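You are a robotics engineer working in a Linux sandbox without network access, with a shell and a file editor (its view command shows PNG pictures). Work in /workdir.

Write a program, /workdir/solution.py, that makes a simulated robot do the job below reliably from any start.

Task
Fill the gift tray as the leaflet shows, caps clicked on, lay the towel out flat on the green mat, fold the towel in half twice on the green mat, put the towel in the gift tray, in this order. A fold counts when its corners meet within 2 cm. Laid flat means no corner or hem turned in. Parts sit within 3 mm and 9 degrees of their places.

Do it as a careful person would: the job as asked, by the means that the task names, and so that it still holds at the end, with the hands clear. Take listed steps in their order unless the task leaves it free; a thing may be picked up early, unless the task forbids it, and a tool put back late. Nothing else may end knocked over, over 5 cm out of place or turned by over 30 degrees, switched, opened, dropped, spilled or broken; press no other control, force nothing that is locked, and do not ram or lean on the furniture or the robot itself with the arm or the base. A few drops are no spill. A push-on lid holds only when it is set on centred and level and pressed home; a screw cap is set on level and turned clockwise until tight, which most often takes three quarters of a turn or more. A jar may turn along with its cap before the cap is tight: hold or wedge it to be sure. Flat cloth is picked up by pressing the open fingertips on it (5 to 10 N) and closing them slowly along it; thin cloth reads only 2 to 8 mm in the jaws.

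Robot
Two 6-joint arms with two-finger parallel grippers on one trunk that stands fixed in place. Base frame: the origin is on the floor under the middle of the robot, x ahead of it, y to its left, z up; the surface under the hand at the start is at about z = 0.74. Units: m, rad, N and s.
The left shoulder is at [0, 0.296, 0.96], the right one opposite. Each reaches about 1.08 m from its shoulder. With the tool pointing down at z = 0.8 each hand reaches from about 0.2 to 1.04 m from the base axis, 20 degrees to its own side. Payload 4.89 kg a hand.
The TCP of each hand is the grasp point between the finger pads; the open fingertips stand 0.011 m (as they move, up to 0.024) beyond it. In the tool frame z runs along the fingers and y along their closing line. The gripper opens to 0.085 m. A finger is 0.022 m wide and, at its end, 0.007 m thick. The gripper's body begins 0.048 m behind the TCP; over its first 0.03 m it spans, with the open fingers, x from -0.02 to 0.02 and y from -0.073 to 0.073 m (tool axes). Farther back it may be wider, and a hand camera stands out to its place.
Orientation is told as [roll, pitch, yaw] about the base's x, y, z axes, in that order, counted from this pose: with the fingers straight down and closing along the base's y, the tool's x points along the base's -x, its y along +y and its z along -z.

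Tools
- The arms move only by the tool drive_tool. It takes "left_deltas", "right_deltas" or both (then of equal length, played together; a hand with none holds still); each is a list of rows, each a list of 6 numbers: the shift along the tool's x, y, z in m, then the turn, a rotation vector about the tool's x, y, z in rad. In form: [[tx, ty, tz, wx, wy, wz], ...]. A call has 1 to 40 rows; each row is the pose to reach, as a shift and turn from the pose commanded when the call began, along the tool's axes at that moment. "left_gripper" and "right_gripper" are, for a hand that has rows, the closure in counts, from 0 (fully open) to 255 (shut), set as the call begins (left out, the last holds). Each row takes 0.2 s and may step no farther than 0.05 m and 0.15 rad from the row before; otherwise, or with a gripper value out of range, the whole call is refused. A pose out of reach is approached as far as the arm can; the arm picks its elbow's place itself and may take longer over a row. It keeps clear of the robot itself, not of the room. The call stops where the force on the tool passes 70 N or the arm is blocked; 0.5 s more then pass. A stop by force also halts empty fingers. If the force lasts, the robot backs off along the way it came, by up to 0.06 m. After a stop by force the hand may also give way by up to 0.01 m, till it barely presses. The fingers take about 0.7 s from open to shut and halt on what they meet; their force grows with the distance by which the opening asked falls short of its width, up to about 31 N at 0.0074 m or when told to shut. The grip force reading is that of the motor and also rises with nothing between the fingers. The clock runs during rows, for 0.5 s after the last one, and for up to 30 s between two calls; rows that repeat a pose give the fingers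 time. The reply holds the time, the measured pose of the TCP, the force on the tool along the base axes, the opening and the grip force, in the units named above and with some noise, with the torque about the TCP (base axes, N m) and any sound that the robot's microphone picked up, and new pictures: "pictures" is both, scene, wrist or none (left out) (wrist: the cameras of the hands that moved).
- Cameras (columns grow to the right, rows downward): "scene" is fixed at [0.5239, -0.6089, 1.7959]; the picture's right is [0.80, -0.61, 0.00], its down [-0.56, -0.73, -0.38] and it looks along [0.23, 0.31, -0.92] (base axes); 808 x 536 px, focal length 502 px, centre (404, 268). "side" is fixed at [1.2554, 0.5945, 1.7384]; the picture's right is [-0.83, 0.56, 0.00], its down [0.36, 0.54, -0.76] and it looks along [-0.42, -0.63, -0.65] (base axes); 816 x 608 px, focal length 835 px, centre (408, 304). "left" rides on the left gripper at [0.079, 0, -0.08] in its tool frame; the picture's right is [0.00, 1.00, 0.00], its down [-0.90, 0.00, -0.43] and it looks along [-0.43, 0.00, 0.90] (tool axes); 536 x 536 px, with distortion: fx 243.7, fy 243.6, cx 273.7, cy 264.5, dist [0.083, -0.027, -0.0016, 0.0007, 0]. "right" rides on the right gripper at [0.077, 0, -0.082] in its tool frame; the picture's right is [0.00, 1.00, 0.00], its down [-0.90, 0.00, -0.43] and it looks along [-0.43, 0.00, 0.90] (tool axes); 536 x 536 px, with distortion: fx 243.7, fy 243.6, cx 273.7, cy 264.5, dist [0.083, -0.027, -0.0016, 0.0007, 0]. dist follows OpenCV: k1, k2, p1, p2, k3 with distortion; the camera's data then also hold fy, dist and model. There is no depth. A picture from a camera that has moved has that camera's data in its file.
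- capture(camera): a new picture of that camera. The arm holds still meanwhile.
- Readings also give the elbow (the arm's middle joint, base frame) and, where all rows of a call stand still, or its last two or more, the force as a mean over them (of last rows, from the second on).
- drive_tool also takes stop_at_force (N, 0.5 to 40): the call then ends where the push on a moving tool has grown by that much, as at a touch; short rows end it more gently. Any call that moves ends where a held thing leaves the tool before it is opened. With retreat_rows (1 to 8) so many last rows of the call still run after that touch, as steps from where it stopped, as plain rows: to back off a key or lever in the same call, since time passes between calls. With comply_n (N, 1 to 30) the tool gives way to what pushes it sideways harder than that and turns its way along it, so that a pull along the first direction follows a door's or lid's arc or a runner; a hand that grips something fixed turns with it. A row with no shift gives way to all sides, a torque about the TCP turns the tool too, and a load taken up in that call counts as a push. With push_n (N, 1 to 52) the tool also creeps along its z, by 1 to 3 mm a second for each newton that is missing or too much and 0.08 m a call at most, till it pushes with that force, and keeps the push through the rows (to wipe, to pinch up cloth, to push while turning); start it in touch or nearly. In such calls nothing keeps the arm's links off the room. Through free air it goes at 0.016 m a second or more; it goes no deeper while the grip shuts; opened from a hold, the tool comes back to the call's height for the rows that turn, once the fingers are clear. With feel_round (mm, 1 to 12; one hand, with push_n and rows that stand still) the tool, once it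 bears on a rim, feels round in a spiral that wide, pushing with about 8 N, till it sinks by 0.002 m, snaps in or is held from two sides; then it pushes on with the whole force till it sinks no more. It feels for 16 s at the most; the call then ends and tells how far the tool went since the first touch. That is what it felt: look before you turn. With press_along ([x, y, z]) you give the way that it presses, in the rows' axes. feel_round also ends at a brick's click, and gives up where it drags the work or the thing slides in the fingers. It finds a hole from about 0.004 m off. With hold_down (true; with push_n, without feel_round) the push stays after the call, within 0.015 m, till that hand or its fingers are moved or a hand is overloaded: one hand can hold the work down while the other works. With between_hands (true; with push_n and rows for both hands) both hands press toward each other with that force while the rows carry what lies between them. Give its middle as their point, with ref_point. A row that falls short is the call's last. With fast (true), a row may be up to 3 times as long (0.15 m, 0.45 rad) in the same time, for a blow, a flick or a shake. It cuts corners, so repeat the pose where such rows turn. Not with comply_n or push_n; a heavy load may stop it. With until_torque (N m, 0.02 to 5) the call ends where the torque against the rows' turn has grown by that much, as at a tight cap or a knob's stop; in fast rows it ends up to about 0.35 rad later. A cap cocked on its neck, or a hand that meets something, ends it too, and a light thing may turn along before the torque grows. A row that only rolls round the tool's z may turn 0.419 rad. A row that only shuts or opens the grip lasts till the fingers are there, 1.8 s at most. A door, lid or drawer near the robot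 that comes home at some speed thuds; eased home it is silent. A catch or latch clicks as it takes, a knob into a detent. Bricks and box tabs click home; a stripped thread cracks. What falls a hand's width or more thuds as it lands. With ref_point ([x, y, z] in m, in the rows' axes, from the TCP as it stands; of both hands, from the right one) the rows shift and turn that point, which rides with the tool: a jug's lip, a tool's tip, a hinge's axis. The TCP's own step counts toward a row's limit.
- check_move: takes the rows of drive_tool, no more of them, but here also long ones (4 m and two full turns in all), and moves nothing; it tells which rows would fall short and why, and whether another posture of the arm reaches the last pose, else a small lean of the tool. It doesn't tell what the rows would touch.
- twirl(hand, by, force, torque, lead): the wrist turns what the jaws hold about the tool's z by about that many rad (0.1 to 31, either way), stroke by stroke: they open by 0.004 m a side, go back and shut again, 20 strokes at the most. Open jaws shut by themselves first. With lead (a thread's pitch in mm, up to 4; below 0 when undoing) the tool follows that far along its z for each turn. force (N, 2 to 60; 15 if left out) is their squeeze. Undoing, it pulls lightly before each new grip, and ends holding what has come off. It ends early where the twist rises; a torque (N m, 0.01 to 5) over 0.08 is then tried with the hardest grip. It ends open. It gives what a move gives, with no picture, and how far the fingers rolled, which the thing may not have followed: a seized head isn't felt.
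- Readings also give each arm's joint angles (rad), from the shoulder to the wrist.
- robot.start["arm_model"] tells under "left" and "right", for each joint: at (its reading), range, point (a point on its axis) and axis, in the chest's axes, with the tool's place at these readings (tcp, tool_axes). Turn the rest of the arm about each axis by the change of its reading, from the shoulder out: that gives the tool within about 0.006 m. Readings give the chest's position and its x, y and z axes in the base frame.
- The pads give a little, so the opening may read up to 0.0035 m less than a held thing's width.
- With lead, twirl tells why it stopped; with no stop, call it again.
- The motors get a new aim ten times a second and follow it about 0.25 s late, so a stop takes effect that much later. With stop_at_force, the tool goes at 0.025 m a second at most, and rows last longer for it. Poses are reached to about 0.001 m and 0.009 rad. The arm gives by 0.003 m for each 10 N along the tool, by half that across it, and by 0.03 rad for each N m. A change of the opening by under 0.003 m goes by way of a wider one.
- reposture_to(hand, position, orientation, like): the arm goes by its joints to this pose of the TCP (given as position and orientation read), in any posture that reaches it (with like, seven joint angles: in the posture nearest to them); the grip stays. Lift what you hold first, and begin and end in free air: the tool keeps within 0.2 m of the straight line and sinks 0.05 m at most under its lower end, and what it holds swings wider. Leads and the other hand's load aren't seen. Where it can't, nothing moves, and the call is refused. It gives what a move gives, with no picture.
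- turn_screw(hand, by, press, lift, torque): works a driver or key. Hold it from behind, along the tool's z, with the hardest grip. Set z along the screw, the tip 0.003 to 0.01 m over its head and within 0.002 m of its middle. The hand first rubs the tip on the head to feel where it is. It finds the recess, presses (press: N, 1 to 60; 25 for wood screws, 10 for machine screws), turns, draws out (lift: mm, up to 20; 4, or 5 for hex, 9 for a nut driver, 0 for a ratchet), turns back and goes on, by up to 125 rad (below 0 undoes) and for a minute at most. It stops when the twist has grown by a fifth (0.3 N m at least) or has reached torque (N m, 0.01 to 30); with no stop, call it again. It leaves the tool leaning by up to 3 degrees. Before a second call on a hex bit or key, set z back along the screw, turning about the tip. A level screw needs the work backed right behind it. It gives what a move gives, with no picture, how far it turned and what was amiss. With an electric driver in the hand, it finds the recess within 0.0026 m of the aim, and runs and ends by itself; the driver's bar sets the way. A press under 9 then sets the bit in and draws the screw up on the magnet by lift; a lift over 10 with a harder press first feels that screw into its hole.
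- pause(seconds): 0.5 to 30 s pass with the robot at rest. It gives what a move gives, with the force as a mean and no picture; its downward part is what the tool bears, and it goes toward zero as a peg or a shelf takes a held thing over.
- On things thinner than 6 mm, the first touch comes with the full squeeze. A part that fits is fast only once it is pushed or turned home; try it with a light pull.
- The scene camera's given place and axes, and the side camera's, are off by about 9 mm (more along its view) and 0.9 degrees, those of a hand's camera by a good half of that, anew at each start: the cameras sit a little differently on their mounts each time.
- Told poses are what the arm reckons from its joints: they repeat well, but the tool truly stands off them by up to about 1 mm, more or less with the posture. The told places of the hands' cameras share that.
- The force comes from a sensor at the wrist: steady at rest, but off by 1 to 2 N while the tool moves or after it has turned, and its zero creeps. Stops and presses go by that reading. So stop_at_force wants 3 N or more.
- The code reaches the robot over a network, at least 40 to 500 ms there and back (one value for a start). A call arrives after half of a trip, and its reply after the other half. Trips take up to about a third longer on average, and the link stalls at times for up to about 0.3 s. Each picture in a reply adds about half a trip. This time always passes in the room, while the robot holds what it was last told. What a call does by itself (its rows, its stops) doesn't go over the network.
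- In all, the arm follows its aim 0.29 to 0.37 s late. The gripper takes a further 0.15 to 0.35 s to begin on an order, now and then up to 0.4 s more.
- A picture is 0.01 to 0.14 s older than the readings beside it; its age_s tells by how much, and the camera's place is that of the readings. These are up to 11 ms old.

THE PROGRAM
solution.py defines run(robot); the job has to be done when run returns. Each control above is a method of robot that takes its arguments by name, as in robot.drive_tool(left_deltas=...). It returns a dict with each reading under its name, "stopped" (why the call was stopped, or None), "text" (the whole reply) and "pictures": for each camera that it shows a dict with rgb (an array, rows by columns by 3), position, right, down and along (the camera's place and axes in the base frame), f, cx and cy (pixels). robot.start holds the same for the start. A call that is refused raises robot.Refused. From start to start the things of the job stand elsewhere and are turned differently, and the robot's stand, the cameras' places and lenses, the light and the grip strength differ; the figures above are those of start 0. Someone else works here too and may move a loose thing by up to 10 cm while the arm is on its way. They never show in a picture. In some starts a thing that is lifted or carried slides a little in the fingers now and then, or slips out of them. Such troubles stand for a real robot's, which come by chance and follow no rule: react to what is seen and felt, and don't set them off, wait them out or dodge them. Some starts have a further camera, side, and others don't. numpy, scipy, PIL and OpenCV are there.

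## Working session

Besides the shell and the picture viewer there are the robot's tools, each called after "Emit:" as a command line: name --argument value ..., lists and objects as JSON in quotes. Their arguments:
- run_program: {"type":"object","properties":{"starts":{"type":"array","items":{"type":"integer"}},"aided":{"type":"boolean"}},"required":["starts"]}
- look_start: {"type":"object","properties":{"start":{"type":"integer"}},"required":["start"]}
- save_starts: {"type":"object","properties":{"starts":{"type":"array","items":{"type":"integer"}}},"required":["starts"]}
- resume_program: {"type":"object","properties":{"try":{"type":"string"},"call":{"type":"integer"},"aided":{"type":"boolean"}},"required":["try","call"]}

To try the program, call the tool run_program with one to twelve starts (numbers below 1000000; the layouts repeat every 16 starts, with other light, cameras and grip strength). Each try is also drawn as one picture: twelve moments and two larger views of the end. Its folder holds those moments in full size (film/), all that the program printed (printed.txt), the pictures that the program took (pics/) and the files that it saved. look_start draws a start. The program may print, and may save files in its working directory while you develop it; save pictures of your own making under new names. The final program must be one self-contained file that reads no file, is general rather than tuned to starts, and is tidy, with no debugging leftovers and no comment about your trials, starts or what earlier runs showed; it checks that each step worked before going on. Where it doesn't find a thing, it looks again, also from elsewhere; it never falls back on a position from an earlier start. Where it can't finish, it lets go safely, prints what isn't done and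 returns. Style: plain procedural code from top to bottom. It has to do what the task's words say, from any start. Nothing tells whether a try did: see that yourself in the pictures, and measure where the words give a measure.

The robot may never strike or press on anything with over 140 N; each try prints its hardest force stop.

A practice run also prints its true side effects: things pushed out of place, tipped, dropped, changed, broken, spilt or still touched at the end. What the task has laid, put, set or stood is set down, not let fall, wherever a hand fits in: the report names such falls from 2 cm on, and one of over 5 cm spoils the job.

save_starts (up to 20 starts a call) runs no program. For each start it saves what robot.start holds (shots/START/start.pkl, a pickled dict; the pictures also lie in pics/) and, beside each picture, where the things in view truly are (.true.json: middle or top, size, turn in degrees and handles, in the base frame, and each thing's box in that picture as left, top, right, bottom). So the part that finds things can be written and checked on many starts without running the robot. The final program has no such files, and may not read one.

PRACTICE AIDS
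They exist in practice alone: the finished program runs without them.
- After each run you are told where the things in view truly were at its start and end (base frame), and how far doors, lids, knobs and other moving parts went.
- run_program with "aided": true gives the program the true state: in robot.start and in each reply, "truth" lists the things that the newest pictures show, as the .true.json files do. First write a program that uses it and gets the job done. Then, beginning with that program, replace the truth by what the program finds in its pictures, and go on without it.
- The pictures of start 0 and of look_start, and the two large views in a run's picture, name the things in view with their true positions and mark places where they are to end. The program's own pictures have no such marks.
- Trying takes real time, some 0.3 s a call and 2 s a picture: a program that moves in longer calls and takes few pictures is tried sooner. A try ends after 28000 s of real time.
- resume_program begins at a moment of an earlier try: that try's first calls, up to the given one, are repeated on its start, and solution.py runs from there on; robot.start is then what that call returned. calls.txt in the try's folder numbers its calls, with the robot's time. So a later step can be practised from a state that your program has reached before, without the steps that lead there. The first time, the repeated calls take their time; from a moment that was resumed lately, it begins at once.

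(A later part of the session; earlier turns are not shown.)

```bash
cd /workdir; cat src/fill.py
```

```text
# ---------------------------------------------------------------- moving and looking among the parts

ABOVE_ALL = TABLE + 0.12
SEEN = 0.35
NUDGED = vec(0.002, 0.002, 0.0007, 0.02, 0.02, 0.02)
IN_FINGERS = vec(0.004, 0.0005, 0.004, 0.01, 0.05, 0.01)


def go_to(tool, **options):
    """Bring the empty hand to a pose, by a way that is above all parts."""
    start, things = aim(ARM), obstacles()
    for z in max(start[0][2], tool[0][2], ABOVE_ALL) + np.arange(0.0, 0.2, 0.015):
        way = [(at_height(p, z), stretched_to(ARM, at_height(p, z), axes, 0.004)) for p, axes in (start, tool)]
        if all(hand_gaps(row, 0.085, things, 0.02).min() >= 0.02 for row in straight_rows({ARM: way}, 0.02, 0.1)[ARM]):
            break
    reply = travel({ARM: way + [tool]}, step=0.04, rest=2, pictures="wrist", **options)
    all_truth()
    if reply["stopped"]: show("go_to stopped", ARM)
    return make_view(reply["pictures"][ARM], ARM)


def look_at(point, distance, yaw, lean=0.0):
    """A picture of a place, from as near to this distance as the things around it allow."""
    for extra in np.arange(0.0, 0.15, 0.01):
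        tool = viewpoint(ARM, point, distance + extra, yaw, lean)
        if hand_gaps(tool, 0.085, obstacles(), 0.035).min() >= 0.035:
            break
    return go_to(tool, grips={ARM: 0})


def views_of(point):
    """Two close pictures of a place."""
    out = arm_posture(ARM, point, hand_axes())[0]
    turns = sorted((out - 0.6, out + 0.6), key=lambda yaw: abs(yaw - tilt_and_yaw(ARM, *aim(ARM))[1]))
    return [look_at(point, 0.17, yaw, 0.1) for yaw in turns]


def views_round(point, direction=0.0):
    """Four close pictures of a place, two of them from the ends of a direction."""
    out = arm_posture(ARM, point, hand_axes())[0]
    return [look_at(point + heading(side) * 0.1, 0.16, out + wrap(side + math.pi / 2 - out, math.pi))
            for side in direction + vec(0, 2, 1, 3) * math.pi / 2]


def overview():
    return [look_at(on_mat(x, y), 0.42, 0.0) for x, y in ((0.02, -0.45), (0.02, -0.67))]


def others_than(name):
    return {other: pose for other, pose in state["things"].items() if other != name}


def move_along(name, pose):
    """The tray or the insert is found in a new pose; all that belongs together with it has moved as well."""
    things = state["things"]
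    motion = compose(pose, inverse(things[name]))
    for other in ["tray"] + state["seated"]:
        things[other] = compose(motion, things[other])


def survey(wanted):
    """Search the table for the tray, the board and all parts that are not in their places yet."""
    things, views = state["things"], []
    missing = [name for name in THINGS if name not in state["seated"]]
    last_seen = {name: [things.pop(name)] for name in missing[1:] if name in things}
    for spots in ([(0.08, -0.36, 0.0), (-0.12, -0.4, 0.0), (-0.14, -0.56, 0.5), (-0.14, -0.72, 0.0), (0.0, -0.66, -0.6),
                   (0.1, -0.74, 0.0), (0.14, -0.64, -0.7), (0.1, -0.56, 0.0)],
                  [(x, y, -0.3) for x, y in ((0, -0.3), (-0.18, -0.48), (-0.18, -0.66), (-0.08, -0.8), (0.14, -0.8), (0.2, -0.6))]):
        views += [look_at(on_mat(x, y), 0.31, yaw) for x, y, yaw in spots]
        for name in list(missing):
            others = {} if name == "tray" else others_than(name)
            pose, score = best_fit(name, first_guesses(name, views, others) + last_seen.get(name, []), views, others)
            dev_compare("search", name, pose, [round(f[1], 2) for f in state["dev_fits"]])
            if score > 0.3:
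                missing.remove(name)
                if name in things:
                    move_along(name, pose)
                things[name] = pose
                if "leaflet" not in things and name == "tray":
                    things["leaflet"] = find_leaflet(views, pose)
        if not set(missing) & set(wanted):
            break
    keep("survey", ([slim(v) for v in views], state["mat"], state["mount"], all_truth()))


def measure_seat(name):
    """Look closely at the place of a part and measure the tray, or the insert in it, anew; returns the views."""
    anchor = "insert" if state["seated"] else "tray"
    for _ in range(3):
        if anchor in state["things"]:
            views = views_of(seat_of(name)[0] + UP * SEATS[name][2])
            pose, score = fit_pose(anchor, state["things"][anchor], views, LEVEL, others_than(anchor), (8, 4, 2, 2))
            dev_compare("seat", anchor, pose, round(score, 2))
            if score > 0.5:
                move_along(anchor, pose)
                return views
        survey(["tray"])
    raise GiveUp("the %s is not to be found" % anchor)


def is_seen_in_place(name, views):
    """Whether a part sits in its place; its pose is noted if it is anywhere close to it."""
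    seat, others = seat_of(name), others_than(name)
    sunk, score = fit_pose(name, seat, views, NUDGED, others, (4, 3, 2, 2))
    fits = [fit_pose(name, raised(seat, SEATS[name][2] * share), views, FREE, others, (5, 3, 2, 2)) for share in (0.5, 1.0)]
    high, high_score = max(fits, key=lambda fit: fit[1])
    pose, score = (high, high_score) if high_score > score + 0.06 else (sunk, score)
    dev_compare("in place?", name, pose, round(score, 2), round(high_score, 2), ((middle_of(name, pose) - middle_of(name, seat)) * 1000).round(1))
    keep("placed_" + name, ([slim(v) for v in views], all_truth(), state["things"]))
    if score < SEEN or (name in PURPLE and not has_its_tint(name, pose, views)):
        return False
    state["things"][name] = pose
    return norm(middle_of(name, pose) - middle_of(name, seat)) < 0.003 and tilt_of(pose) < 0.12


def measure_part(name):
    """Measure a loose part from close by where it was last seen; returns whether it is there."""
    pose, others = state["things"][name], others_than(name)
    if tilt_of(pose) > 1.0:
        views = views_round(middle_of(name, pose), bearing(pose[1][:, 2]))
    else:
        views = views_of(middle_of(name, pose))
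    pose, score = settle(name, pose, views, others)
    keep("locate_" + name, ([slim(v) for v in views], all_truth(), state["things"]))
    state["things"][name] = right_way_round(name, pose, views)
    dev_compare("locate", name, state["things"][name], round(score, 2))
    return score > SEEN


def find_fallen(name, before):
    """Seek a part, whichever way up, wherever the table has changed since the pictures from before."""
    others, fits = others_than(name), [(None, 0.0)]
    after = overview()
    keep("change_" + name, ([slim(v) for v in before], [slim(v) for v in after], all_truth(), state["things"], state["mat"]))
    spots = changed_spots(before, after)
    print("   spots", np.round(spots, 3).tolist())
    left = middle_of(name, state["things"][name])
    for spot in sorted(spots, key=lambda spot: norm((spot - left)[:2]) < 0.03):
        views = views_round(at_height(spot, floor_under(spot, others) + 0.01))
        guesses = first_guesses(name, views, others) if name == "insert" else guesses_near(name, spot, views, others)
        fits.append(best_fit(name, guesses, views, others))
        keep("fallen_" + name, ([slim(v) for v in views], all_truth(), state["things"], spot))
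        dev_compare("fallen", name, fits[-1][0], [round(f[1], 2) for f in state["dev_fits"]])
        if fits[-1][1] > 0.55:
            break
    pose, score = max(fits, key=lambda fit: fit[1])
    if score > SEEN:
        state["things"][name] = pose


def locate(name, before, first):
    """The pose of a loose part: where it was last seen (0), or where the table has changed (1), or anywhere (2)."""
    for search in range(first, 4):
        if search == 1 and before and name in state["things"]:
            find_fallen(name, before)
        elif search > 0:
            survey([name])
        if name in state["things"] and measure_part(name):
            return state["things"][name]
    raise GiveUp("the %s is nowhere to be seen" % name)


# ---------------------------------------------------------------- handling the parts

def check_hold(name, width):
    if abs(opening(ARM) - width) > min(0.004, 0.6 * width):
        show("not held", ARM)
        raise Slipped("the %s is not in the fingers" % name)


def seen_in_hand(name, grasp, view):
    """The pose of the held part in the tool's frame, as one picture shows it."""
    point, axes = compose(view["tool"], inverse(grasp))
    fits = [fit_pose(name, (point + view["tool"][1] @ vec(x, 0, z), axes), [view], IN_FINGERS, others_than(name), (5, 3, 2, 2), view["tool"][1])
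            for x in (-0.003, 0, 0.003) for z in (-0.003, 0, 0.003)]
    pose, score = max(fits, key=lambda fit: fit[1])
    dev_compare("expected", name, (point, axes))
    dev_compare("in hand", name, pose, round(score, 2))
    keep("hand_" + name, (slim(view), all_truth(), state["things"], (point, axes)))
    return compose(inverse(view["tool"]), pose)


def pick(name, width, grasp, doubt):
    """Close the fingers on a part; returns how it looks in them. With doubt, the hand first sees that it is still there."""
    pose, things = state["things"][name], obstacles(name)
    tool = compose(pose, grasp)
    play = next((play for play in (0.016, 0.012) if hand_gaps(tool, width + play, things).min() > 0.001), PLAY)
    view = go_to(backed(tool, way_in(name, grasp)), grips={ARM: counts(width + play)})
    score = fit_pose(name, pose, [view], NUDGED, others_than(name), (4, 3, 2))[1]
    dev_compare("hover", name, pose, round(score, 2))
    if doubt and score < SEEN:
        raise Slipped("the %s is no longer where it was" % name)
    move(ARM, *tool, step=0.005, stop_at_force=5, rest=2)
    show("at " + name, ARM)
    if norm(measured(ARM)[0] - tool[0]) > 0.004:
        raise Slipped("the fingers have met something")
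    if name == "card" and width == CARD_WIDTH:
        shift(ARM, -UP * 0.005, step=0.001, stop_at_force=3)
        show("touched", ARM)
    view = make_view(set_grip(ARM, 255, pictures="wrist")["pictures"][ARM], ARM)
    show("shut", ARM); all_truth()
    check_hold(name, width)
    return seen_in_hand(name, grasp, view)


def carry(name, width, grasp, goal):
    """Carry the held part low, by way of the tray's big compartment, to a pose; returns the picture from there."""
    things, start, end = obstacles(name), aim(ARM), compose(goal, grasp)
    points = np.vstack([hand_points(round(width, 3)), relative(grasp, skin(name))])
    aside = state["things"]["tray"][1][:, 0] * max(0.0, relative(state["things"]["tray"], goal[0])[0] - 0.05)
    if norm((end[0] - start[0])[:2]) < 0.06:
        aside = np.zeros(3)
    rows = [start] + straight_rows({ARM: [start, (end[0] - aside, end[1]), end]}, 0.012, 0.08)[ARM]

    def row_at(row, z):
        return at_height(row[0], z), stretched_to(ARM, at_height(row[0], z), row[1], 0.002)

    lowest = np.array([next(z for z in np.arange(TABLE + 0.012 - (points @ row[1][2]).min(), 2.0, 0.005)
                            if gaps(placed(row_at(row, z), points), things, 0.01).min() >= 0.01) for row in rows])
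    lowest[0], lowest[-1] = max(lowest[0], start[0][2]), max(lowest[-1], end[0][2])
    order = np.arange(len(rows))
    heights = (lowest - 0.01 * np.maximum(np.abs(order[:, None] - order) - 1, 0)).max(axis=1)
    way = [row_at(row, z) for row, z in zip(rows, heights)] + [end]
    dev_drop(name, way, width)
    reply = travel({ARM: way}, step=0.016, rest=2, pictures="wrist")
    show("carried", ARM); all_truth()
    check_hold(name, width)
    if reply["stopped"]:
        raise Slipped("the hand was stopped on its way")
    return make_view(reply["pictures"][ARM], ARM)


def release(name, width, grasp):
    set_grip(ARM, counts(width + PLAY), rows=4)
    move(ARM, *backed(aim(ARM), way_in(name, grasp)), step=0.012)


def set_down(name, width, grasp, goal):
    """Bring the held part to a pose on a floor and leave it there."""
    carry(name, width, grasp, raised(goal, 0.012))
    shift(ARM, -UP * 0.018, step=0.003, stop_at_force=4)
    show("set down", ARM)
    check_hold(name, width)
    state["things"][name] = goal
    release(name, width, grasp)


def press(force, **options):
    return set_grip(ARM, 255, rows=8, push_n=force, press_along=[float(x) for x in -aim(ARM)[1][2]], **options)


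def slide_in(name, width, grasp, first_seen):
    """Bring the held part into its place, feeling for it where it stops on the rim; returns whether it went in."""
    depth = SEATS[name][2]
    view = carry(name, width, grasp, raised(seat_of(name), depth + 0.008))
    for attempt in range(3):
        seen = seen_in_hand(name, grasp, view)
        slid = middle_of(name, seen) - middle_of(name, first_seen)
        held = inverse(grasp)[0] + slid * (norm(slid) > 0.0015), inverse(grasp)[1]
        print("   slid", (slid * 1000).round(1), "turned", np.degrees(turn_between(first_seen[1], seen[1])).round(1))
        if name != "insert":
            others = dict(others_than("insert"), **{name: compose(view["tool"], seen)})
            pose, score = fit_pose("insert", state["things"]["insert"], [view], LEVEL, others, (8, 4, 2, 2))
            dev_compare("anchor", "insert", pose, round(score, 2))
            if score < 0.2:
                return False
            if attempt or norm(pose[0] - state["things"]["insert"][0]) > 0.003:
                move_along("insert", pose)
        tool = compose(seat_of(name), inverse(held))
        move(ARM, *raised(tool, depth + 0.005), rest=1)
        state["snapped"] = False
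        move(ARM, *raised(tool, -0.005), step=0.003, stop_at_force=6)
        for feel in ({}, {"feel_round": 3 + attempt}, None):
            check_hold(name, width)
            height = measured(ARM)[0][2] - tool[0][2]
            show("down %.4f" % height, ARM)
            if state["snapped"] if name in ("lid", "cap") else height < min(0.005, depth / 2):
                return True
            if feel is not None:
                press(14 if name in ("lid", "cap") else 8, **feel)
        if name in ("lid", "cap") and height < 0.003:
            return True
        view = make_view(move(ARM, *raised(tool, depth + 0.008), step=0.008, rest=2, pictures="wrist")["pictures"][ARM], ARM)
        check_hold(name, width)
    return False


def press_home(name):
    """Press a lid or cap that sits level on its neck with the shut fingertips, till it clicks."""
    top = placed(state["things"][name], UP * SHAPES[name]["height"])
    tools = [fingertip_pose(top, stretched_to(ARM, top + UP * 0.06, hand_axes(yaw), 0.005)) for yaw in ANY_YAW]
    tool = min(tools, key=lambda tool: awkwardness(tool, 0.0, 0.02, obstacles(name)) if tool[1][2, 2] < -0.9 else math.inf)
    go_to(raised(tool, 0.015), grips={ARM: 255})
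    move(ARM, *raised(tool, -0.005), step=0.003, stop_at_force=5)
    press(32)
    show("pressed home", ARM)
    shift(ARM, UP * 0.03, step=0.012)


def transfer(name, pose, doubt):
    """Take a part and put it in its place, or else in a pose from which it can be taken better."""
    goal, plan = seat_of(name), plan_seating(name, pose)
    seating = plan is not None
    if not seating:
        goal, plan = plan_stopover(name, pose)
        print("   stopover", np.round(goal[1][:, 2], 2))
    _, width, taking, leaving = plan
    print("   plan %.1f" % plan[0], width, "take", compose(pose, taking)[1][:, 2].round(2), "leave", compose(goal, leaving)[1][:, 2].round(2))
    first_seen = pick(name, width, taking, doubt)
    state.update(lifted=True, snapped=False)
    same_way = compose(leaving, inverse(taking))
    if seating and slide_in(name, width, leaving, compose(first_seen, inverse(same_way))):
        state["things"][name] = seat_of(name)
        release(name, width, leaving)
    elif seating:
        set_down(name, width, taking, pose)
    else:
        set_down(name, width, leaving, goal)
    state["lifted"] = False


def free_hand():
    """After a mishap: set down what may still be in the fingers, open them a little and draw back."""
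    if opening(ARM) > 0.0012 and state["lifted"]:
        shift(ARM, UP * (TABLE - aim(ARM)[0][2]), step=0.004, stop_at_force=4)
    set_grip(ARM, counts(opening(ARM) + PLAY), rows=4)
    point, axes = backed(aim(ARM), 0.05)
    move(ARM, point, stretched_to(ARM, point, axes, 0.004), step=0.015, rest=10)


def fit_part(name):
    """Bring a part into its place, anew until it is seen to sit there."""
    before, search, doubt, presses = None, 0, True, 0
    for attempt in range(8):
        views = measure_seat(name)
        if attempt and is_seen_in_place(name, views):
            if name not in ("lid", "cap") or state["snapped"] or presses == 2:
                return state["seated"].append(name)
            press_home(name)
            presses += 1
            continue
        pose = locate(name, before, search)
        before, state["lifted"] = overview(), False
        try:
            transfer(name, pose, doubt)
            search, doubt = 0, True
        except Slipped as trouble:
            print("SLIP", trouble)
            free_hand()
            search, doubt = (1, True) if state["lifted"] else (0, False) if doubt else (2, True)
    raise GiveUp("the %s does not sit in its place" % name)
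```

```bash
cd /workdir; cat src/grasp.py src/shapes.py
```

```text
# ---------------------------------------------------------------- choosing how to hold a part

ARM = "right"
POCKET_DEPTHS = {"card": 0.018, "case": 0.007, "tin": 0.012, "bottle": 0.022}
# For each part: what it goes in or on, its place there, and how far it slides in.
SEATS = {
    "insert": ("tray", upright((0.1365, 0, TRAY_FLOOR), -math.pi / 2), 0.018),
    "lid": ("tin", upright((0, 0, 0.026)), 0.006),
    "cap": ("bottle", upright((0, 0, 0.0625)), 0.018),
    **{name: ("insert", upright((POCKETS[name], 0, 0.032 - depth)), depth) for name, depth in POCKET_DEPTHS.items()},
}
# For each part: its width between the fingers, the stretch of its height that they may bear on when it is in its
# place, the yaws at which they can close on it, and in how many ways it can be turned in its place.
ANY_YAW = np.arange(24) * math.pi / 12
GRIPS = {
    "insert": (0.055, 0.0205, 0.032, ANY_YAW[::12], 1),
    "tin": (0.034, 0.0145, 0.027, ANY_YAW, 24),
    "bottle": (0.026, 0.034, 0.06, ANY_YAW, 24),
    "lid": (0.0355, 0.0022, 0.012, ANY_YAW, 24),
    "cap": (0.0255, 0.005, 0.023, ANY_YAW, 24),
    "card": (0.003, 0.03, 0.052, ANY_YAW[6::12], 2),
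    "case": (0.0345, 0.009, 0.017, ANY_YAW[::6], 1),
}
CARD_WIDTH = 0.044
PLAY = 0.007


@functools.lru_cache(None)
def hand_points(width):
    """Points all over the gripper, its camera and the wrist, in tool axes."""
    boxes = gripper_boxes(width) + [(vec(0.04, -0.016, -0.115), vec(0.1, 0.016, -0.068)),
                                    (vec(-0.066, -0.02, -0.12), vec(-0.04, 0.02, -0.07)),
                                    (vec(-0.045, -0.045, -0.3), vec(0.045, 0.045, -0.15))]
    return np.vstack([box_points(low, high, max(0.004, norm(high - low) / 10)) for low, high in boxes])


def hand_gaps(tool, width, things, limit=0.012):
    return gaps(placed(tool, hand_points(round(width, 3))), things, limit)


def obstacles(without=None):
    things = dict(state["things"], table=upright(on_mat(0, 0)))
    return {name: pose for name, pose in things.items() if name != without}


def raised(pose, height):
    return pose[0] + UP * height, pose[1]


def backed(pose, distance):
    return pose[0] - pose[1][:, 2] * distance, pose[1]


def grasps(width, yaws, lean, height, bite, skew=0.0):
    """Tool poses in a part's own frame, one for each yaw; the fingertips go past a point on its axis by bite."""
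    every = [hand_axes(yaw, lean) @ turn([skew, 0, 0]) for yaw in yaws]
    return [(UP * height + axes[:, 2] * (bite - tip_length(width)), axes) for axes in every]


def seating_holds(name, pose):
    """The ways (extra cost, width, grasps) to hold a part that keep the fingers off what it goes into."""
    width, low, high, yaws, _ = GRIPS[name]
    holds = []
    for lean in np.arange(-11, 12) * 0.1:
        tip = low + 0.011 * abs(math.sin(lean))
        for most in (0.008, 0.001)[:1 + (tilt_of(pose) > 0.3)]:
            bite = min(most, (high - tip) / 2 / math.cos(lean))
            holds.append((30 * (0.008 - most), width, grasps(width, yaws, lean, tip + bite * math.cos(lean), bite)))
    return holds + (card_edge_holds(0.044) if name == "card" else [])


def card_edge_holds(height):
    """Holds on the card's narrow sides, so shallow that they serve where it lies flat."""
    return [(1.0, CARD_WIDTH, grasps(CARD_WIDTH, ANY_YAW[::12], lean, height, (0.0003 - 0.011 * abs(math.cos(lean))) / abs(math.sin(lean))))
            for lean in np.radians([side * angle for side in (1, -1) for angle in range(50, 135, 5)])]


def loose_holds(name, pose):
    """More ways to hold a part, from all sides, that will do for moving it to a better place."""
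    width, _, high, yaws, _ = GRIPS[name]
    if name == "card":
        return seating_holds(name, pose) + card_edge_holds(0.026) + card_edge_holds(0.008)
    return [(100 * (0.008 - bite) + 15 * abs(skew), width, grasps(width, yaws, lean, high / 2, bite, skew))
            for lean in ANY_YAW for bite in (0.008, 0.003, -0.002) + (() if name in ROUND else (-0.008,))
            for skew in (0.0,) + (() if name in ROUND else (-0.2, 0.2, -0.3, 0.3, -0.4, 0.4))]


def squared(grasp):
    """The grasp that a skewed one becomes, as the part's flat sides settle against the pads."""
    axes = turn(unit(np.cross(UP, grasp[1][:, 1])) * math.asin(grasp[1][2, 1])) @ grasp[1]
    return grasp[0] + (grasp[1] - axes)[:, 2] * 0.015, axes


def way_in(name, grasp):
    """How far behind a grasp the fingers are clear of the part."""
    local = relative(grasp, skin(name))
    return 0.03 - local[np.abs(local[:, 0]) < 0.02, 2].min(initial=0.02)


def awkwardness(tool, width, lift, things):
    """A cost for taking or leaving a part in this tool pose; inf if it can't be."""
    if tool[1][2, 2] > -0.35 or not all(in_reach(ARM, *pose, spare=0.004) and wrist_bend(ARM, *pose) < 4.72
                                        for pose in (tool, raised(tool, lift), backed(tool, 0.04))):
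        return math.inf
    room = hand_gaps(tool, width + PLAY, things)
    _, spare, roll, wrist = arm_posture(ARM, *raised(tool, lift))
    if room.min() < 0.001 or gaps(np.array([wrist, backed(tool, 0.242)[0]]), things, 0.07).min() < 0.07:
        return math.inf
    return np.sum((1 - room / 0.012) ** 2) + 4 * (1 + tool[1][2, 2]) + 0.02 * roll ** 2 + 20 * max(0.0, 0.03 - spare)


def ways_to_take(name, pose, holds):
    """Those holds that can be taken on a part in this pose, with the cost for each of their grasps."""
    things = obstacles(name)
    costs = [[extra + awkwardness(compose(pose, grasp), width, 0.02, things) for grasp in every] for extra, width, every in holds]
    return [(taking, width, every) for taking, (_, width, every) in zip(costs, holds) if min(taking) < math.inf]


def plan_transfer(name, takings, goal, lift, ways):
    """The best (cost, width, grasp for taking, grasp for leaving) to bring a part to a goal, or None."""
    things, plans = obstacles(name), []
    for taking, width, every in takings:
        settled = [squared(grasp) for grasp in every]
        leaving = [awkwardness(compose(goal, grasp), width, lift, things) for grasp in settled]
        plans += [(taking[i] + leaving[k], width, every[i], settled[k])
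                  for i in range(len(every)) for k in range(len(every)) if (i - k) * ways % len(every) == 0]
    return min((plan for plan in plans if plan[0] < math.inf), key=lambda plan: plan[0], default=None)


def seat_of(name):
    base, place, _ = SEATS[name]
    return compose(state["things"][base], place)


def plan_seating(name, pose):
    takings = ways_to_take(name, pose, seating_holds(name, pose))
    return plan_transfer(name, takings, seat_of(name), SEATS[name][2] + 0.006, GRIPS[name][4])


def plan_stopover(name, pose):
    """Where no one grasp serves: a pose in the tray's big compartment, and the plan for getting the part there."""
    takings = ways_to_take(name, pose, loose_holds(name, pose))
    spot = placed(state["things"]["tray"], (-0.04, 0, TRAY_FLOOR))
    standing = [] if name == "card" else [turn(UP * yaw) for yaw in ANY_YAW[::24 if name in ROUND else 2]]
    lying = [] if name == "insert" else [turn(UP * yaw) @ turn([0, math.pi / 2, 0]) for yaw in ANY_YAW[::3]]
    for group in (standing, lying):
        options = []
        for axes in group:
            stop = resting(name, spot, axes)
            if gaps(corners_of(name, raised(stop, 0.013)), obstacles(name)).min() > 0.01:
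                plan = plan_transfer(name, takings, stop, 0.02, GRIPS[name][4] if group is standing else 24)
                if plan:
                    options.append((plan[0] + (plan_seating(name, stop) or [30.0])[0], stop, plan))
        if options:
            return min(options, key=lambda option: option[0])[1:]
    raise Slipped("the fingers cannot get at the " + name)


# ---------------------------------------------------------------- shapes; a pose is a pair (point, axes)

def placed(pose, points):
    return np.asarray(points, float) @ pose[1].T + pose[0]


def relative(pose, points):
    return (np.asarray(points, float) - pose[0]) @ pose[1]


def compose(first, second):
    return placed(first, second[0]), first[1] @ second[1]


def inverse(pose):
    return -pose[1].T @ pose[0], pose[1].T


def upright(point, yaw=0.0):
    return np.array(point, float), turn(UP * yaw)


def tilt_of(pose):
    return math.acos(np.clip(pose[1][2, 2], -1, 1))


def ring(length, width, z, corner=0.0, x=0.0, y=0.0):
    """A level rectangle with rounded corners, counter-clockwise from above."""
    centres = rectangle(vec(x, y, z), length / 2 - corner, width / 2 - corner)
    arc = np.linspace(0, math.pi / 2, 2 + int(corner * 600)) if corner else [0.0]
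    return np.array([centre + corner * heading(k * math.pi / 2 + a) for k, centre in enumerate(centres) for a in arc])


def circle(diameter, z, x=0.0):
    return ring(diameter, diameter, z, diameter / 2, x)


def convex(points):
    """A convex solid as its corners and its face planes."""
    hull = spatial.ConvexHull(points)
    return np.asarray(points)[hull.vertices], np.unique(hull.equations.round(5), axis=0)


def block(length, width, low, high, corner=0.0, bevel=0.0, x=0.0, y=0.0):
    levels = ((low, bevel), (low + bevel, 0.0), (high - bevel, 0.0), (high, bevel))
    return convex(np.vstack([ring(length - 2 * cut, width - 2 * cut, z, max(corner - cut, 0.0), x, y) for z, cut in levels]))


def drum(diameter, low, high, bevel):
    return block(diameter, diameter, low, high, diameter / 2, bevel)


def box(low, high):
    corners = np.stack(np.meshgrid(*zip(low, high)), axis=-1).reshape(-1, 3)
    return corners, np.vstack([np.column_stack([np.eye(3), -high]), np.column_stack([-np.eye(3), low])])


# Each thing has its origin under its middle. Marks are the lines that show on it from above, and its tint is the
# colour of its top, as colour_ratios gives it, against the grey of the table.
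TRAY_FLOOR = 0.006
BOARD_TOP = 0.011
CARD_HOLDER = vec(-0.148, -0.035, BOARD_TOP)
POCKETS = {"card": -0.076, "case": -0.0401, "tin": 0.0114, "bottle": 0.061}
SHAPES = {
    "tray": {"height": 0.024, "marks": [ring(0.345, 0.198, 0.024), ring(0.331, 0.184, 0.024)],
             "solids": [block(0.345, 0.198, 0.0, TRAY_FLOOR), block(0.006, 0.198, 0.0, 0.016, x=0.104)]
             + [block(0.345, 0.007, 0.0, 0.024, y=side * 0.0955) for side in (1, -1)]
             + [block(0.007, 0.198, 0.0, 0.024, x=side * 0.169) for side in (1, -1)]},
    "board": {"height": BOARD_TOP, "marks": [ring(0.34, 0.15, BOARD_TOP)],
              "solids": [block(0.34, 0.15, 0.0, BOARD_TOP), block(0.014, 0.056, 0.0, 0.02, x=CARD_HOLDER[0], y=CARD_HOLDER[1])]},
    "insert": {"height": 0.032, "tint": (0.21, -0.3), "solids": [block(0.181, 0.055, 0.0, 0.032)],
               "marks": [ring(0.1813, 0.0552, 0.032, 0.003), ring(0.0036, 0.0451, 0.032, x=POCKETS["card"]),
                         ring(0.0371, 0.0371, 0.032, x=POCKETS["case"]), circle(0.0354, 0.032, POCKETS["tin"]),
                         circle(0.0272, 0.032, POCKETS["bottle"])]},
    "bottle": {"height": 0.08, "tint": (0.0, 0.0), "marks": [circle(0.0118, 0.08)],
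               "solids": [drum(0.026, 0.0, 0.062, 0.0018), drum(0.0185, 0.05, 0.068, 0.001), drum(0.0118, 0.06, 0.08, 0.0003)]},
    "card": {"height": 0.052, "tint": (0.06, -0.12), "marks": [ring(0.003, 0.044, 0.052)],
             "solids": [block(0.003, 0.044, 0.0, 0.052)]},
    "case": {"height": 0.018, "tint": (0.38, 0.69), "solids": [block(0.0345, 0.0345, 0.0, 0.018, 0.007, 0.002)],
             "marks": [ring(0.0335, 0.0335, 0.0172, 0.0065), ring(0.0101, 0.0101, 0.018, y=-0.0108)]},
    "lid": {"height": 0.012, "tint": (0.17, 0.36), "marks": [circle(0.0347, 0.012)], "solids": [drum(0.0355, 0.0, 0.012, 0.0005)]},
    "cap": {"height": 0.023, "tint": (0.17, 0.36), "marks": [circle(0.025, 0.023)], "solids": [drum(0.0255, 0.0, 0.023, 0.0004)]},
    "tin": {"height": 0.032, "tint": (0.0, 0.05), "marks": [circle(0.028, 0.032)],
            "solids": [drum(0.034, 0.0, 0.028, 0.0016), drum(0.0284, 0.02, 0.032, 0.0005)]},
}
THINGS = tuple(SHAPES)
SHAPES["leaflet"] = {"solids": [convex([(x, y, z) for y in (0, 0.43) for x, z in ((0, 0), (0.21, 0), (0.098, 0.27))])]}
SHAPES["table"] = {"solids": [block(3.0, 3.0, -1.0, 0.0)]}
FLAT_THINGS = ("tray", "board")
PURPLE = ("case", "lid", "cap")
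ROUND = ("bottle", "tin", "lid", "cap")


def middle_of(name, pose):
    return placed(pose, UP * SHAPES[name]["height"] / 2)


def posed_about_middle(name, middle, axes):
    return middle - axes[:, 2] * SHAPES[name]["height"] / 2, axes


def turned_about_middle(name, pose, rotation_vector):
    """The pose after a turn that is given in the thing's own axes."""
    return posed_about_middle(name, middle_of(name, pose), pose[1] @ turn(rotation_vector))


def corners_of(name, pose):
    return placed(pose, np.vstack([corners for corners, _ in SHAPES[name]["solids"]]))


def half_sizes(name):
    return SHAPES[name]["solids"][0][0].max(axis=0)[:2]


@functools.lru_cache(None)
def bounds(name):
    corners = corners_of(name, upright((0, 0, 0)))
    return corners.min(axis=0), corners.max(axis=0)


@functools.lru_cache(None)
def skin(name):
    """Points all over a part, in its own frame."""
    points = box_points(*bounds(name), 0.004)
    if name in ROUND:
        points[:, :2] *= np.minimum(1.0, half_sizes(name)[0] / (np.linalg.norm(points[:, :2], axis=1, keepdims=True) + 1e-9))
    return points


def depth_inside(name, pose, points):
    """How deep points lie inside a thing; below zero they are at least that far outside."""
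    local = relative(pose, points)
    return np.max([-(local @ planes[:, :3].T + planes[:, 3]).max(axis=-1) for _, planes in SHAPES[name]["solids"]], axis=0)


def gaps(points, things, limit=0.012):
    """How far some points stay from each thing, up to a limit."""
    found = [limit]
    for name, pose in things.items():
        low, high = bounds(name)
        local = relative(pose, points)
        near = points[((local > low - limit) & (local < high + limit)).all(axis=1)]
        found.append(min(limit, -depth_inside(name, pose, near).max()) if len(near) else limit)
    return np.array(found)


def hidden(points, eye, planes, margin):
    """Which points a convex solid, grown by margin, hides from the eye."""
    outside = points @ planes[:, :3].T + planes[:, 3] - margin
    rate = (eye - points) @ planes[:, :3].T
    crossing = -outside / np.where(np.abs(rate) < 1e-9, 1e-9, rate)
    enter = np.where(rate <= -1e-9, crossing, 0.0).max(axis=1)
    leave = np.where(rate > -1e-9, crossing, 1.0).min(axis=1)
    return np.maximum(enter, 0.0) < leave


# ---------------------------------------------------------------- fitting a shape to pictures

def features(view):
    """Keep with a view its picture, smoothed and with a fourth channel for purple, and the gripper as it stood."""
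    if "smooth" not in view:
        smooth = cv2.GaussianBlur(view["rgb"].astype(np.float32), (0, 0), 0.6)
        view["smooth"] = np.dstack([smooth, cv2.GaussianBlur(smooth @ np.float32([1.1, -2.0, 0.9]), (0, 0), 0.8)])
        view["frame"] = np.pad(np.ones(np.array(smooth.shape[:2]) - 6, np.uint8), 3)
        view["free"] = free_pixels(view)
        tints = np.dstack(colour_ratios(view["rgb"]))
        grey = (np.linalg.norm(tints, axis=2) < 0.25) & (smooth[..., 1] > 50) & (view["free"] > 0)
        view["tints"] = tints - (np.median(tints[grey], axis=0) if grey.any() else 0.0)
        view["gripper"] = [box(*corners) for corners in gripper_boxes(view["opening"])]
    return view


def visible_edges(name, pose, view, others):
    """Points and tangents, a few pixels apart, on those edges of a thing that the camera has in sight."""
    shape = SHAPES[name]
    eye = relative(pose, view["place"])
    loops = list(shape["marks"]) if eye[2] > shape["height"] else []
    loops += [circle(2 * half_sizes(name)[0], 0.0)] if name in ROUND and eye[2] < 0 else []
    for corners, _ in shape["solids"] if name not in FLAT_THINGS + ("insert",) else []:
        pixels = project(view, placed(pose, corners)).astype(np.float32)
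        loops.append(corners[cv2.convexHull(pixels, clockwise=True, returnPoints=False)[:, 0]])
    points, tangents = [np.zeros((0, 3))], [np.zeros((0, 3))]
    for loop in loops:
        legs = np.roll(loop, -1, axis=0) - loop
        pixels = project(view, placed(pose, loop))
        length = np.r_[0, np.cumsum(np.linalg.norm(np.roll(pixels, -1, axis=0) - pixels, axis=1))]
        steps = np.arange(1.0, length[-1], max(2.5, length[-1] / 150))
        leg = np.searchsorted(length, steps) - 1
        points.append(loop[leg] + legs[leg] * ((steps - length[leg]) / np.diff(length)[leg])[:, None])
        tangents.append(legs[leg] / np.linalg.norm(legs[leg], axis=1, keepdims=True))
    points, tangents = np.vstack(points), np.vstack(tangents) @ pose[1].T
    covered = np.zeros(len(points), bool)
    for _, planes in shape["solids"]:
        covered |= hidden(points, eye, planes, -0.0004)
    points = placed(pose, points)
    covers = [(view["tool"], view["gripper"], 0.0015)]
    covers += [(others[n], SHAPES[n]["solids"], -0.002 if n in FLAT_THINGS else 0.0015) for n in others if n != name]
    for other, solids, margin in covers:
        local, eye = relative(other, points), relative(other, view["place"])
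        for _, planes in solids:
            covered |= hidden(local, eye, planes, margin)
    pixels = project(view, points)
    covered |= (pixels < 3).any(axis=1) | (pixels > np.array(view["frame"].shape[::-1]) - 4).any(axis=1)
    return points[~covered], tangents[~covered]


LEVEL = vec(0.02, 0.02, 0.0002, 0.0005, 0.0005, 0.3)
FREE = vec(0.02, 0.02, 0.01, 0.2, 0.2, 0.3)


def fit_pose(name, pose, views, spread, others=None, reaches=(3, 2, 2), axes=np.eye(3)):
    """Move a thing's pose till its edges lie on those of the pictures; returns it and the share of edges found.

    spread tells how far it may shift along the given axes and turn about them.
    """
    both = np.kron(np.eye(2), axes)
    moved, score, stiffness = np.zeros(6), 0.0, (both / spread ** 2) @ both.T
    for reach in reaches:
        centre, rows = middle_of(name, pose), [np.zeros((0, 8))]
        for view in map(features, views):
            points, tangents = visible_edges(name, pose, view, others or {})
            if len(points):
                found, normals, strength = find_edges(view, view["smooth"], view["frame"], points, tangents, reach)
                pixels = project(view, points)
                slope = np.column_stack([np.sum((project(view, points + e * 1e-4) - pixels) * normals, axis=1) / 1e-4
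                                         for e in np.eye(3)])
                strength = np.maximum(strength, 0.0) ** 2
                rows.append(np.column_stack([slope, np.cross(points - centre, slope), np.sum((found - pixels) * normals, axis=1),
                                             strength / (strength + 14.0 ** 2)]))
        rows = np.vstack(rows)
        if len(rows) < 20:
            return pose, 0.0
        slopes, misses, trust = rows[:, :6], rows[:, 6], rows[:, 7]
        step = np.zeros(6)
        for width in reach * np.array([1.0, 0.6, 0.4, 0.3, 0.3]):
            weights = trust / (1 + ((misses - slopes @ step) / width) ** 2) ** 2 / width ** 2
            step = np.linalg.solve((slopes.T * weights) @ slopes + stiffness, slopes.T @ (weights * misses) - stiffness @ moved)
        moved += step
        pose = centre + step[:3] + turn(step[3:]) @ (pose[0] - centre), turn(step[3:]) @ pose[1]
        score = float(np.sum(trust * np.exp(-(misses - slopes @ step) ** 2)) / (len(rows) + 10))
    return pose, score
```

```bash
cd /workdir; cat src/motion.py src/dev.py src/e5.py; cat build.sh; cat sm.py; cat ld.py vis.py
```

```text
import functools
import math

import cv2
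import numpy as np
from scipy import fft, ndimage, optimize, spatial
from scipy.spatial.transform import Rotation

# ---------------------------------------------------------------- geometry

TABLE = 0.74
UP = np.array([0.0, 0.0, 1.0])
TOOL_DOWN = np.diag([-1.0, 1.0, -1.0])
HANDS = ("left", "right")
SHOULDERS = {"left": np.array([0.06, 0.42, 0.96]), "right": np.array([0.06, -0.42, 0.96])}
UPPER_ARM, FOREARM = 0.425, 0.392
CAMERA_PLACE = np.array([0.078, 0.0, -0.081])
MAT_SIZE = np.array([0.35, 0.47])

state = {}


class GiveUp(Exception):
    """A step could not be finished."""


class Slipped(Exception):
    """A try has gone wrong and is to be made again."""


def vec(*values):
    return np.array(values, float)


def unit(v):
    return np.asarray(v, float) / (np.linalg.norm(v) + 1e-12)


def norm(v):
    return float(np.linalg.norm(v))


def wrap(angle, period=2 * math.pi):
    return (angle + period / 2) % period - period / 2


def heading(angle):
    return vec(math.cos(angle), math.sin(angle), 0.0)


def bearing(v):
    return math.atan2(v[1], v[0])


def at_height(point, z):
    return vec(point[0], point[1], z)


def turn(rotation_vector):
    return Rotation.from_rotvec(rotation_vector).as_matrix()


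def turn_between(a, b):
    """Rotation vector, in base axes, that takes the axes a to the axes b."""
    return Rotation.from_matrix(b @ a.T).as_rotvec()


def hand_axes(yaw=0.0, lean=0.0):
    """Tool axes with a level closing line; a positive lean points the fingers away from the camera's side."""
    return turn(UP * yaw) @ turn([0.0, -lean, 0.0]) @ TOOL_DOWN


def tip_length(opening):
    """How far the fingertips stand beyond the TCP; they swing on an arc as they close."""
    return float(np.interp(opening, [0.0, 0.009, 0.025, 0.045, 0.065, 0.085],
                           [0.0238, 0.0241, 0.0236, 0.0214, 0.0175, 0.0108]))


def fingertip_pose(tip, axes, width=0.0):
    return tip - axes[:, 2] * tip_length(width), axes


def counts(opening):
    return int(np.clip(round(255 * (1 - opening / 0.085)), 0, 255))


# ---------------------------------------------------------------- what the arms can reach

def arm_posture(hand, point, axes):
    """Heading of the arm, spare length of the arm, angle of the last joint and place of the first wrist joint."""
    side = 1.0 if hand == "left" else -1.0
    wrist = point - 0.242 * axes[:, 2] - SHOULDERS[hand]
    direction = bearing(wrist) + side * math.asin(min(1.0, 0.134 / norm(wrist[:2])))
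    across = heading(direction + math.pi / 2)
    link = unit(np.cross(axes[:, 2], across))
    first_wrist = wrist - 0.1 * link
    first_wrist -= across * (first_wrist @ across)
    roll = math.atan2(link @ axes[:, 1], -link @ axes[:, 0])
    return direction, UPPER_ARM + FOREARM - norm(first_wrist), roll, first_wrist + SHOULDERS[hand]


def wrist_bend(hand, point, axes):
    """Angle of the first wrist joint, which comes to its end when the hand is near and points ahead."""
    direction, _, _, first_wrist = arm_posture(hand, point, axes)
    arm = first_wrist - SHOULDERS[hand]
    link = np.cross(axes[:, 2], heading(direction + math.pi / 2))
    forearm = math.acos(min(1.0, (arm @ arm + FOREARM ** 2 - UPPER_ARM ** 2) / (2 * norm(arm) * FOREARM)))
    return math.atan2(arm @ heading(direction), arm[2]) + forearm + math.atan2(link[2], link @ heading(direction))


def in_reach(hand, point, axes, spare=0.008):
    _, length, roll, first_wrist = arm_posture(hand, point, axes)
    return length > spare and abs(roll) < 2.98 and first_wrist[2] > TABLE + 0.11


def tilt_and_yaw(hand, point, axes):
    """Split tool axes into a tilt off the plumb line and a yaw that the last joint can take."""
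    swing = np.cross(-UP, axes[:, 2])
    tilt = unit(swing) * math.atan2(norm(swing), -axes[2, 2])
    direction = arm_posture(hand, point, axes)[0]
    return tilt, direction + wrap(bearing(-(turn(-tilt) @ axes)[:, 0]) - direction)


# ---------------------------------------------------------------- moving the arms

def note(reply):
    state["reply"] = reply
    state["snapped"] |= "snap" in str(reply.get("heard"))
    return reply


def reading(hand, name):
    return np.array(state["reply"][hand + "_" + name], float)


def measured(hand):
    return reading(hand, "position"), Rotation.from_euler("xyz", reading(hand, "orientation")).as_matrix() @ TOOL_DOWN


def opening(hand):
    return float(reading(hand, "opening"))


def aim(hand):
    """The pose that the hand was last told to take."""
    return state["aim"][hand]


def drive(poses, grips=None, **options):
    """Play absolute poses, one per row, as calls of drive_tool; ends early when a call is stopped."""
    length = len(next(iter(poses.values())))
    for first in range(0, length, 40):
        arguments = dict(options)
        for hand, rows in poses.items():
            p0, r0 = aim(hand)
            arguments[hand + "_deltas"] = [
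                [float(x) for x in np.r_[r0.T @ (p - p0), r0.T @ turn_between(r0, r)]] for p, r in rows[first:first + 40]]
            if grips and hand in grips:
                arguments[hand + "_gripper"] = grips[hand]
        reply = note(state["robot"].drive_tool(**arguments))
        for hand, rows in poses.items():
            p, r = rows[first:first + 40][-1]
            seen_p, seen_r = measured(hand)
            yielded = reply["stopped"] or "push_n" in options or "comply_n" in options
            lost = norm(seen_p - p) > 0.006 or norm(turn_between(seen_r, r)) > 0.04
            state["aim"][hand] = (seen_p, seen_r) if yielded or lost else (p, r)
        if reply["stopped"]:
            break
    return reply


def straight_rows(paths, step=0.045, turn_step=0.13):
    """Rows in straight lines through the poses of each hand, all hands in step; the first pose is left out."""
    def coordinates(hand, point, axes):
        point = np.asarray(point, float)
        tilt, yaw = tilt_and_yaw(hand, point, axes)
        return np.r_[point, tilt, yaw]

    rows = {hand: [] for hand in paths}
    stops = np.array([[coordinates(hand, *pose) for pose in path] for hand, path in paths.items()]).swapaxes(0, 1)
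    for here, legs in zip(stops, np.diff(stops, axis=0)):
        count = int(max(max(norm(leg[:3]) / step, norm(leg[3:]) / turn_step) for leg in legs)) + 1
        for hand, start, leg in zip(paths, here, legs):
            rows[hand] += [(c[:3], turn(c[3:6]) @ hand_axes(c[6])) for c in np.linspace(start, start + leg, count + 1)[1:]]
    return rows


def travel(paths, step=0.045, turn_step=0.13, rest=0, grips=None, **options):
    """Take the hands through their waypoints and hold them for some rows at the last."""
    rows = straight_rows({hand: [aim(hand)] + list(path) for hand, path in paths.items()}, step, turn_step)
    return drive({hand: rows[hand] + rows[hand][-1:] * rest for hand in paths}, grips, **options)


def move(hand, point, axes=None, grip=None, **options):
    axes = aim(hand)[1] if axes is None else axes
    return travel({hand: [(point, axes)]}, grips=None if grip is None else {hand: grip}, **options)


def shift(hand, offset, **options):
    return move(hand, aim(hand)[0] + offset, **options)


def set_grip(hand, grip, rows=5, **options):
    return drive({hand: [aim(hand)] * rows}, {hand: grip}, **options)


def begin(robot):
    state.clear()
    state.update(robot=robot, reply=robot.start, mount={}, flip={}, things={}, seated=[], snapped=False)
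    state["aim"] = {hand: measured(hand) for hand in HANDS}


def stretched_to(hand, point, axes, spare=0.025):
    """These axes, tilted away from the shoulder just as far as the arm needs to get to the point."""
    across = heading(arm_posture(hand, point, axes)[0] + math.pi / 2)
    for tilt in np.arange(0.0, 1.2, 0.04):
        tilted = turn(-across * tilt) @ axes
        if arm_posture(hand, point, tilted)[1] > spare:
            break
    return tilted

import time as _time, pickle as _pickle, builtins as _b
def print(*a):
    with open('log.txt','a') as f: _b.print(*a,file=f)
_N=[0]
def keep(tag,obj):
    _N[0]+=1
    with open(f'k{_N[0]:03d}_{tag}.pkl','wb') as f: _pickle.dump(obj,f)
_T0=_time.time()
def truth(name, key='centre'):
    for t in state['reply'].get('truth') or []:
        if t['name']==name and key in t: state.setdefault('truth',{})[name,key]=t
    return state['truth'][name,key]
def show(tag,hand=None):
    r=state['reply']
    s=f"[{tag}] t={r['time']} real={_time.time()-_T0:.0f} stop={(r['stopped'] or '')[:90]}"
    for h in ([hand] if hand else HANDS):
        s+=f" | {h[0]} {r[h+'_position']} o={r[h+'_opening']} F={r[h+'_wrist_force']}"
    ex={k:v for k,v in r.items() if not any(k.startswith(a) for a in ('left','right','chest','truth','text','pictures','time','stopped','arm_model'))}
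    odd=[l for l in r.get('text','').split('\n') if l and not l.startswith(('left_','right_','chest','time','truth')) and 'joints allow' not in l]
    print(s,ex or '',' / '.join(odd)[:300] if not r['stopped'] else '')
def snap(cam):
    r=state['robot'].capture(camera=cam)
    if 'truth' in r:
        state['reply']=dict(state['reply'],truth=r['truth'])
    return r['pictures'][cam]
def towel_truth():
    t=truth('towel'); print('   towel',t['own_corners'],t['lies_open'],t['top_z']); return np.array(t['own_corners'])

_TINS={0:(0.651,-0.702),1:(0.899,-0.581),2:(0.79,-0.623),3:(0.794,-0.605),4:(1.025,-0.635),5:(0.855,-0.754),6:(0.895,-0.754),7:(0.59,-0.694),8:(0.75,-0.76),9:(0.617,-0.568),10:(0.875,-0.735),11:(0.812,-0.735),12:(0.841,-0.773),13:(0.804,-0.752),14:(1.003,-0.718),15:(0.594,-0.75)}
def layout():
    if 'layout' not in state: state['layout']=_layout()
    return state['layout']
def _layout():
    c=truth('balm tin')['centre']
    return min(_TINS,key=lambda k:norm(np.array(_TINS[k])-c[:2]))
def dev_towel():
    try:
        t=truth('towel'); print('   towel',t['own_corners'],t['lies_open']); return t
    except KeyError: return None
LONG={'insert':'cork insert','bottle':'mist bottle','tin':'balm tin','case':'gift case','card':'gift card','cap':'mist cap','lid':'balm lid','tray':'gift tray','board':'gift board'}
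def all_truth():
    for t in state['reply'].get('truth') or []:
        if 'centre' in t: state.setdefault('truth',{})[t['name'],'centre']=t
    return {k[0]:v for k,v in state.get('truth',{}).items()}
def dev_compare(tag,name,pose,*more):
    t=all_truth().get(LONG[name])
    if pose is None or t is None: print('  ',tag,name,'pose',pose and middle_of(name,pose).round(4),'true',t and (t['centre'],t['tilt']),*more); return
    print('  ',tag,name,'true',t['centre'],'y',t['yaw'],'t',t['tilt'],'err',((middle_of(name,pose)-t['centre'])*1000).round(1),'yaw %.1f tilt %.1f'%(math.degrees(bearing(pose[1][:,0])),math.degrees(tilt_of(pose))),*more)
def slim(v):
    return {k:x for k,x in v.items() if k not in ('smooth','frame','free','tints','gripper')}
DROPS={}
def dev_drop(name,way,width):
    if not DROPS.get(name): return
    share,tilt=DROPS[name].pop()
    k=max(2,int(len(way)*share)); k=min(k,len(way)-4)
    travel({ARM:way[:k]},step=0.016)
    rest=way[k:k+5]
    if tilt:
        p,r=way[k-1]; r=r@turn([0,tilt*(1 if r[2,0]<0 else 1),0]); p=p+UP*0.03
        for t in (1,-1):
            r2=way[k-1][1]@turn([0,t*abs(tilt),0])
            if in_reach(ARM,p,r2) and hand_gaps((p,r2),width,obstacles(name)).min()>0.008: break
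        else: r2=way[k-1][1]
        travel({ARM:[(p,way[k-1][1]),(p,r2)]},step=0.016); rest=[(p,r2)]*5
    travel({ARM:rest},step=0.016,grips={ARM:counts(width+0.02)})
    shift(ARM,UP*0.05,grip=counts(width+0.02)); set_grip(ARM,255)
    print('DROPPED',name,round(share,2),tilt)
    raise Slipped('dev drop')

def run(robot):
    begin(robot)
    park('right')
    park('left')
    state['mat']=rough_mat(look('scene'))
    all_truth()
    rng=np.random.default_rng(int(abs(robot.start['pictures']['scene']['rgb'].astype(int).sum()))%100000)
    for name in GRIPS:
        if rng.random()<DROP_RATE: DROPS[name]=[(rng.uniform(0.1,0.97), 1.0 if name!='insert' and rng.random()<NASTY else 0)]
    print('drops',DROPS)
    calibrate('right')
    survey(THINGS)
    for name in ['insert','tin','bottle','lid','cap','card','case']:
        print('=====',name)
        try: fit_part(name)
        except Exception as e:
            import traceback; print(traceback.format_exc()[-600:])
            if name=='insert': return
            free_hand()
    park('right')
    show('end')
DROP_RATE=0.75; NASTY=0.35
#!/bin/sh
cd /workdir/src; cat "$@" > ../solution.py; python3 -m py_compile ../solution.py; date
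cd /workdir; python lint.py
import sys,re,glob
from ld import files,start_of
for f in files(sys.argv[1]+'_start*/log.txt'):
    out=f'{start_of(f)}:'
    for l in open(f):
        w=l.split()
        if l.startswith('====='): out+='\n   '+w[1][:4]+':'
        m=re.match(r'\[down ([^\]]*)\]',l)
        if m: out+=' d%.0f'%(float(m[1])*1000)
        if 'heard' in l and 'snap' in l: out+='*'
        m=re.search(r'^   (fallen|locate|in place\?|anchor|hover) (\w+) true .* t (\d+) err \[([^\]]*)\] yaw \S+ tilt (\S+) \[?([\d.]+)',l)
        if m:
            e=sum(float(x)**2 for x in m[4].split())**.5; bad=e>4 or abs(float(m[3])-float(m[5]))>8 and abs(float(m[3])+float(m[5])-180)>8
            k={'fallen':'F','locate':'L','in place?':'P','anchor':'A','hover':'H'}[m[1]]
            if bad or k in 'FP' or float(m[6])<0.4: out+=f' {k}{m[6][1:]}'+(f'!(e{e:.0f} t{m[3]}/{float(m[5]):.0f})' if bad else f't{m[3]}' if m[3]!='0' else '')
        if 'stopover' in l: out+=' S'
        if 'go_to stopped' in l: out+=' GSTOP'
        if l.startswith('DROPPED'): out+=' DROP'
        if l.startswith('[pressed home'): out+=' PH'
        if l.startswith('[set down'): out+=' sd'
        if l.startswith('SLIP') and 'dev' not in l: out+=' <'+l[9:].strip()[:22]+'>'
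        if 'Error' in l or 'GiveUp:' in l: out+=' '+l.strip()[-50:]
        if 'search tray' in l: out+=' survey'
    print(out)
import sys,glob,pickle,json,time
sys.path.insert(0,'/workdir')
from mont import mont
def load_src(*names):
    import builtins
    g=sys._getframe(1).f_globals
    exec(compile(''.join(open('/workdir/src/'+n+'.py').read() for n in names),'src','exec'),g)
    g.setdefault('keep',lambda *a:None)
def true_things(i):
    T={}
    for j in (i%16,i%16+16):
      for c in ['scene','left','right','side']:
        try:
            for t in json.load(open(f'/workdir/shots/{j}/pics/000_{c}.true.json'))['things']:
                T[t['name']+('_top' if 'top' in t else '')]=t
        except FileNotFoundError: pass
    return T
def start_of(f): return int(f.split('_start')[1].split('/')[0].split('_')[0])
def files(p): return sorted(glob.glob('/workdir/runs/'+p),key=lambda f:(start_of(f),f))
def pk(f): return pickle.load(open(f,'rb'))
def data(tag): return files('01[678]_start*/k*_'+tag+'.pkl')
from ld import *
load_src('motion','camera','shapes','find')
LONG={'insert':'cork insert','bottle':'mist bottle','tin':'balm tin','case':'gift case','card':'gift card','cap':'mist cap','lid':'balm lid','tray':'gift tray','board':'gift board'}
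def true_pose(T,n):
    t=T[LONG[n]]; c=np.array(t['centre']); yaw=math.radians(t['yaw'])+(math.pi/2 if n=='tray' else 0)
    if n=='board': c[2]=TABLE+BOARD_TOP/2
    R=turn(UP*yaw)
    if t['tilt']>80: R=turn([0,-math.pi/2,0])
    return c-R[:,2]*SHAPES[n]['height']/2,R
def overlay(n,pose,v,others={},half=None,zoom=5,size=300):
    features(v)
    pts,_=visible_edges(n,pose,v,others)
    c=project(v,middle_of(n,pose))
    allp=project(v,placed(pose,np.vstack([s[0] for s in SHAPES[n]['solids']])))
    half=half or np.abs(allp-c).max()*1.25+4
    z=size/2/half
    M=np.array([[z,0,size/2-z*c[0]],[0,z,size/2-z*c[1]]])
    im=cv2.warpAffine(v['rgb'][...,::-1].copy(),M,(size,size),flags=cv2.INTER_CUBIC)
    im=np.clip(im*min(3,220/max(1,np.percentile(im,99))),0,255).astype(np.uint8)
    for p in project(v,pts) if len(pts) else []:
        q=M@np.r_[p,1]; cv2.circle(im,(int(round(q[0]*16)),int(round(q[1]*16))),12,(0,255,0),-1,cv2.LINE_AA,4)
    return im
```

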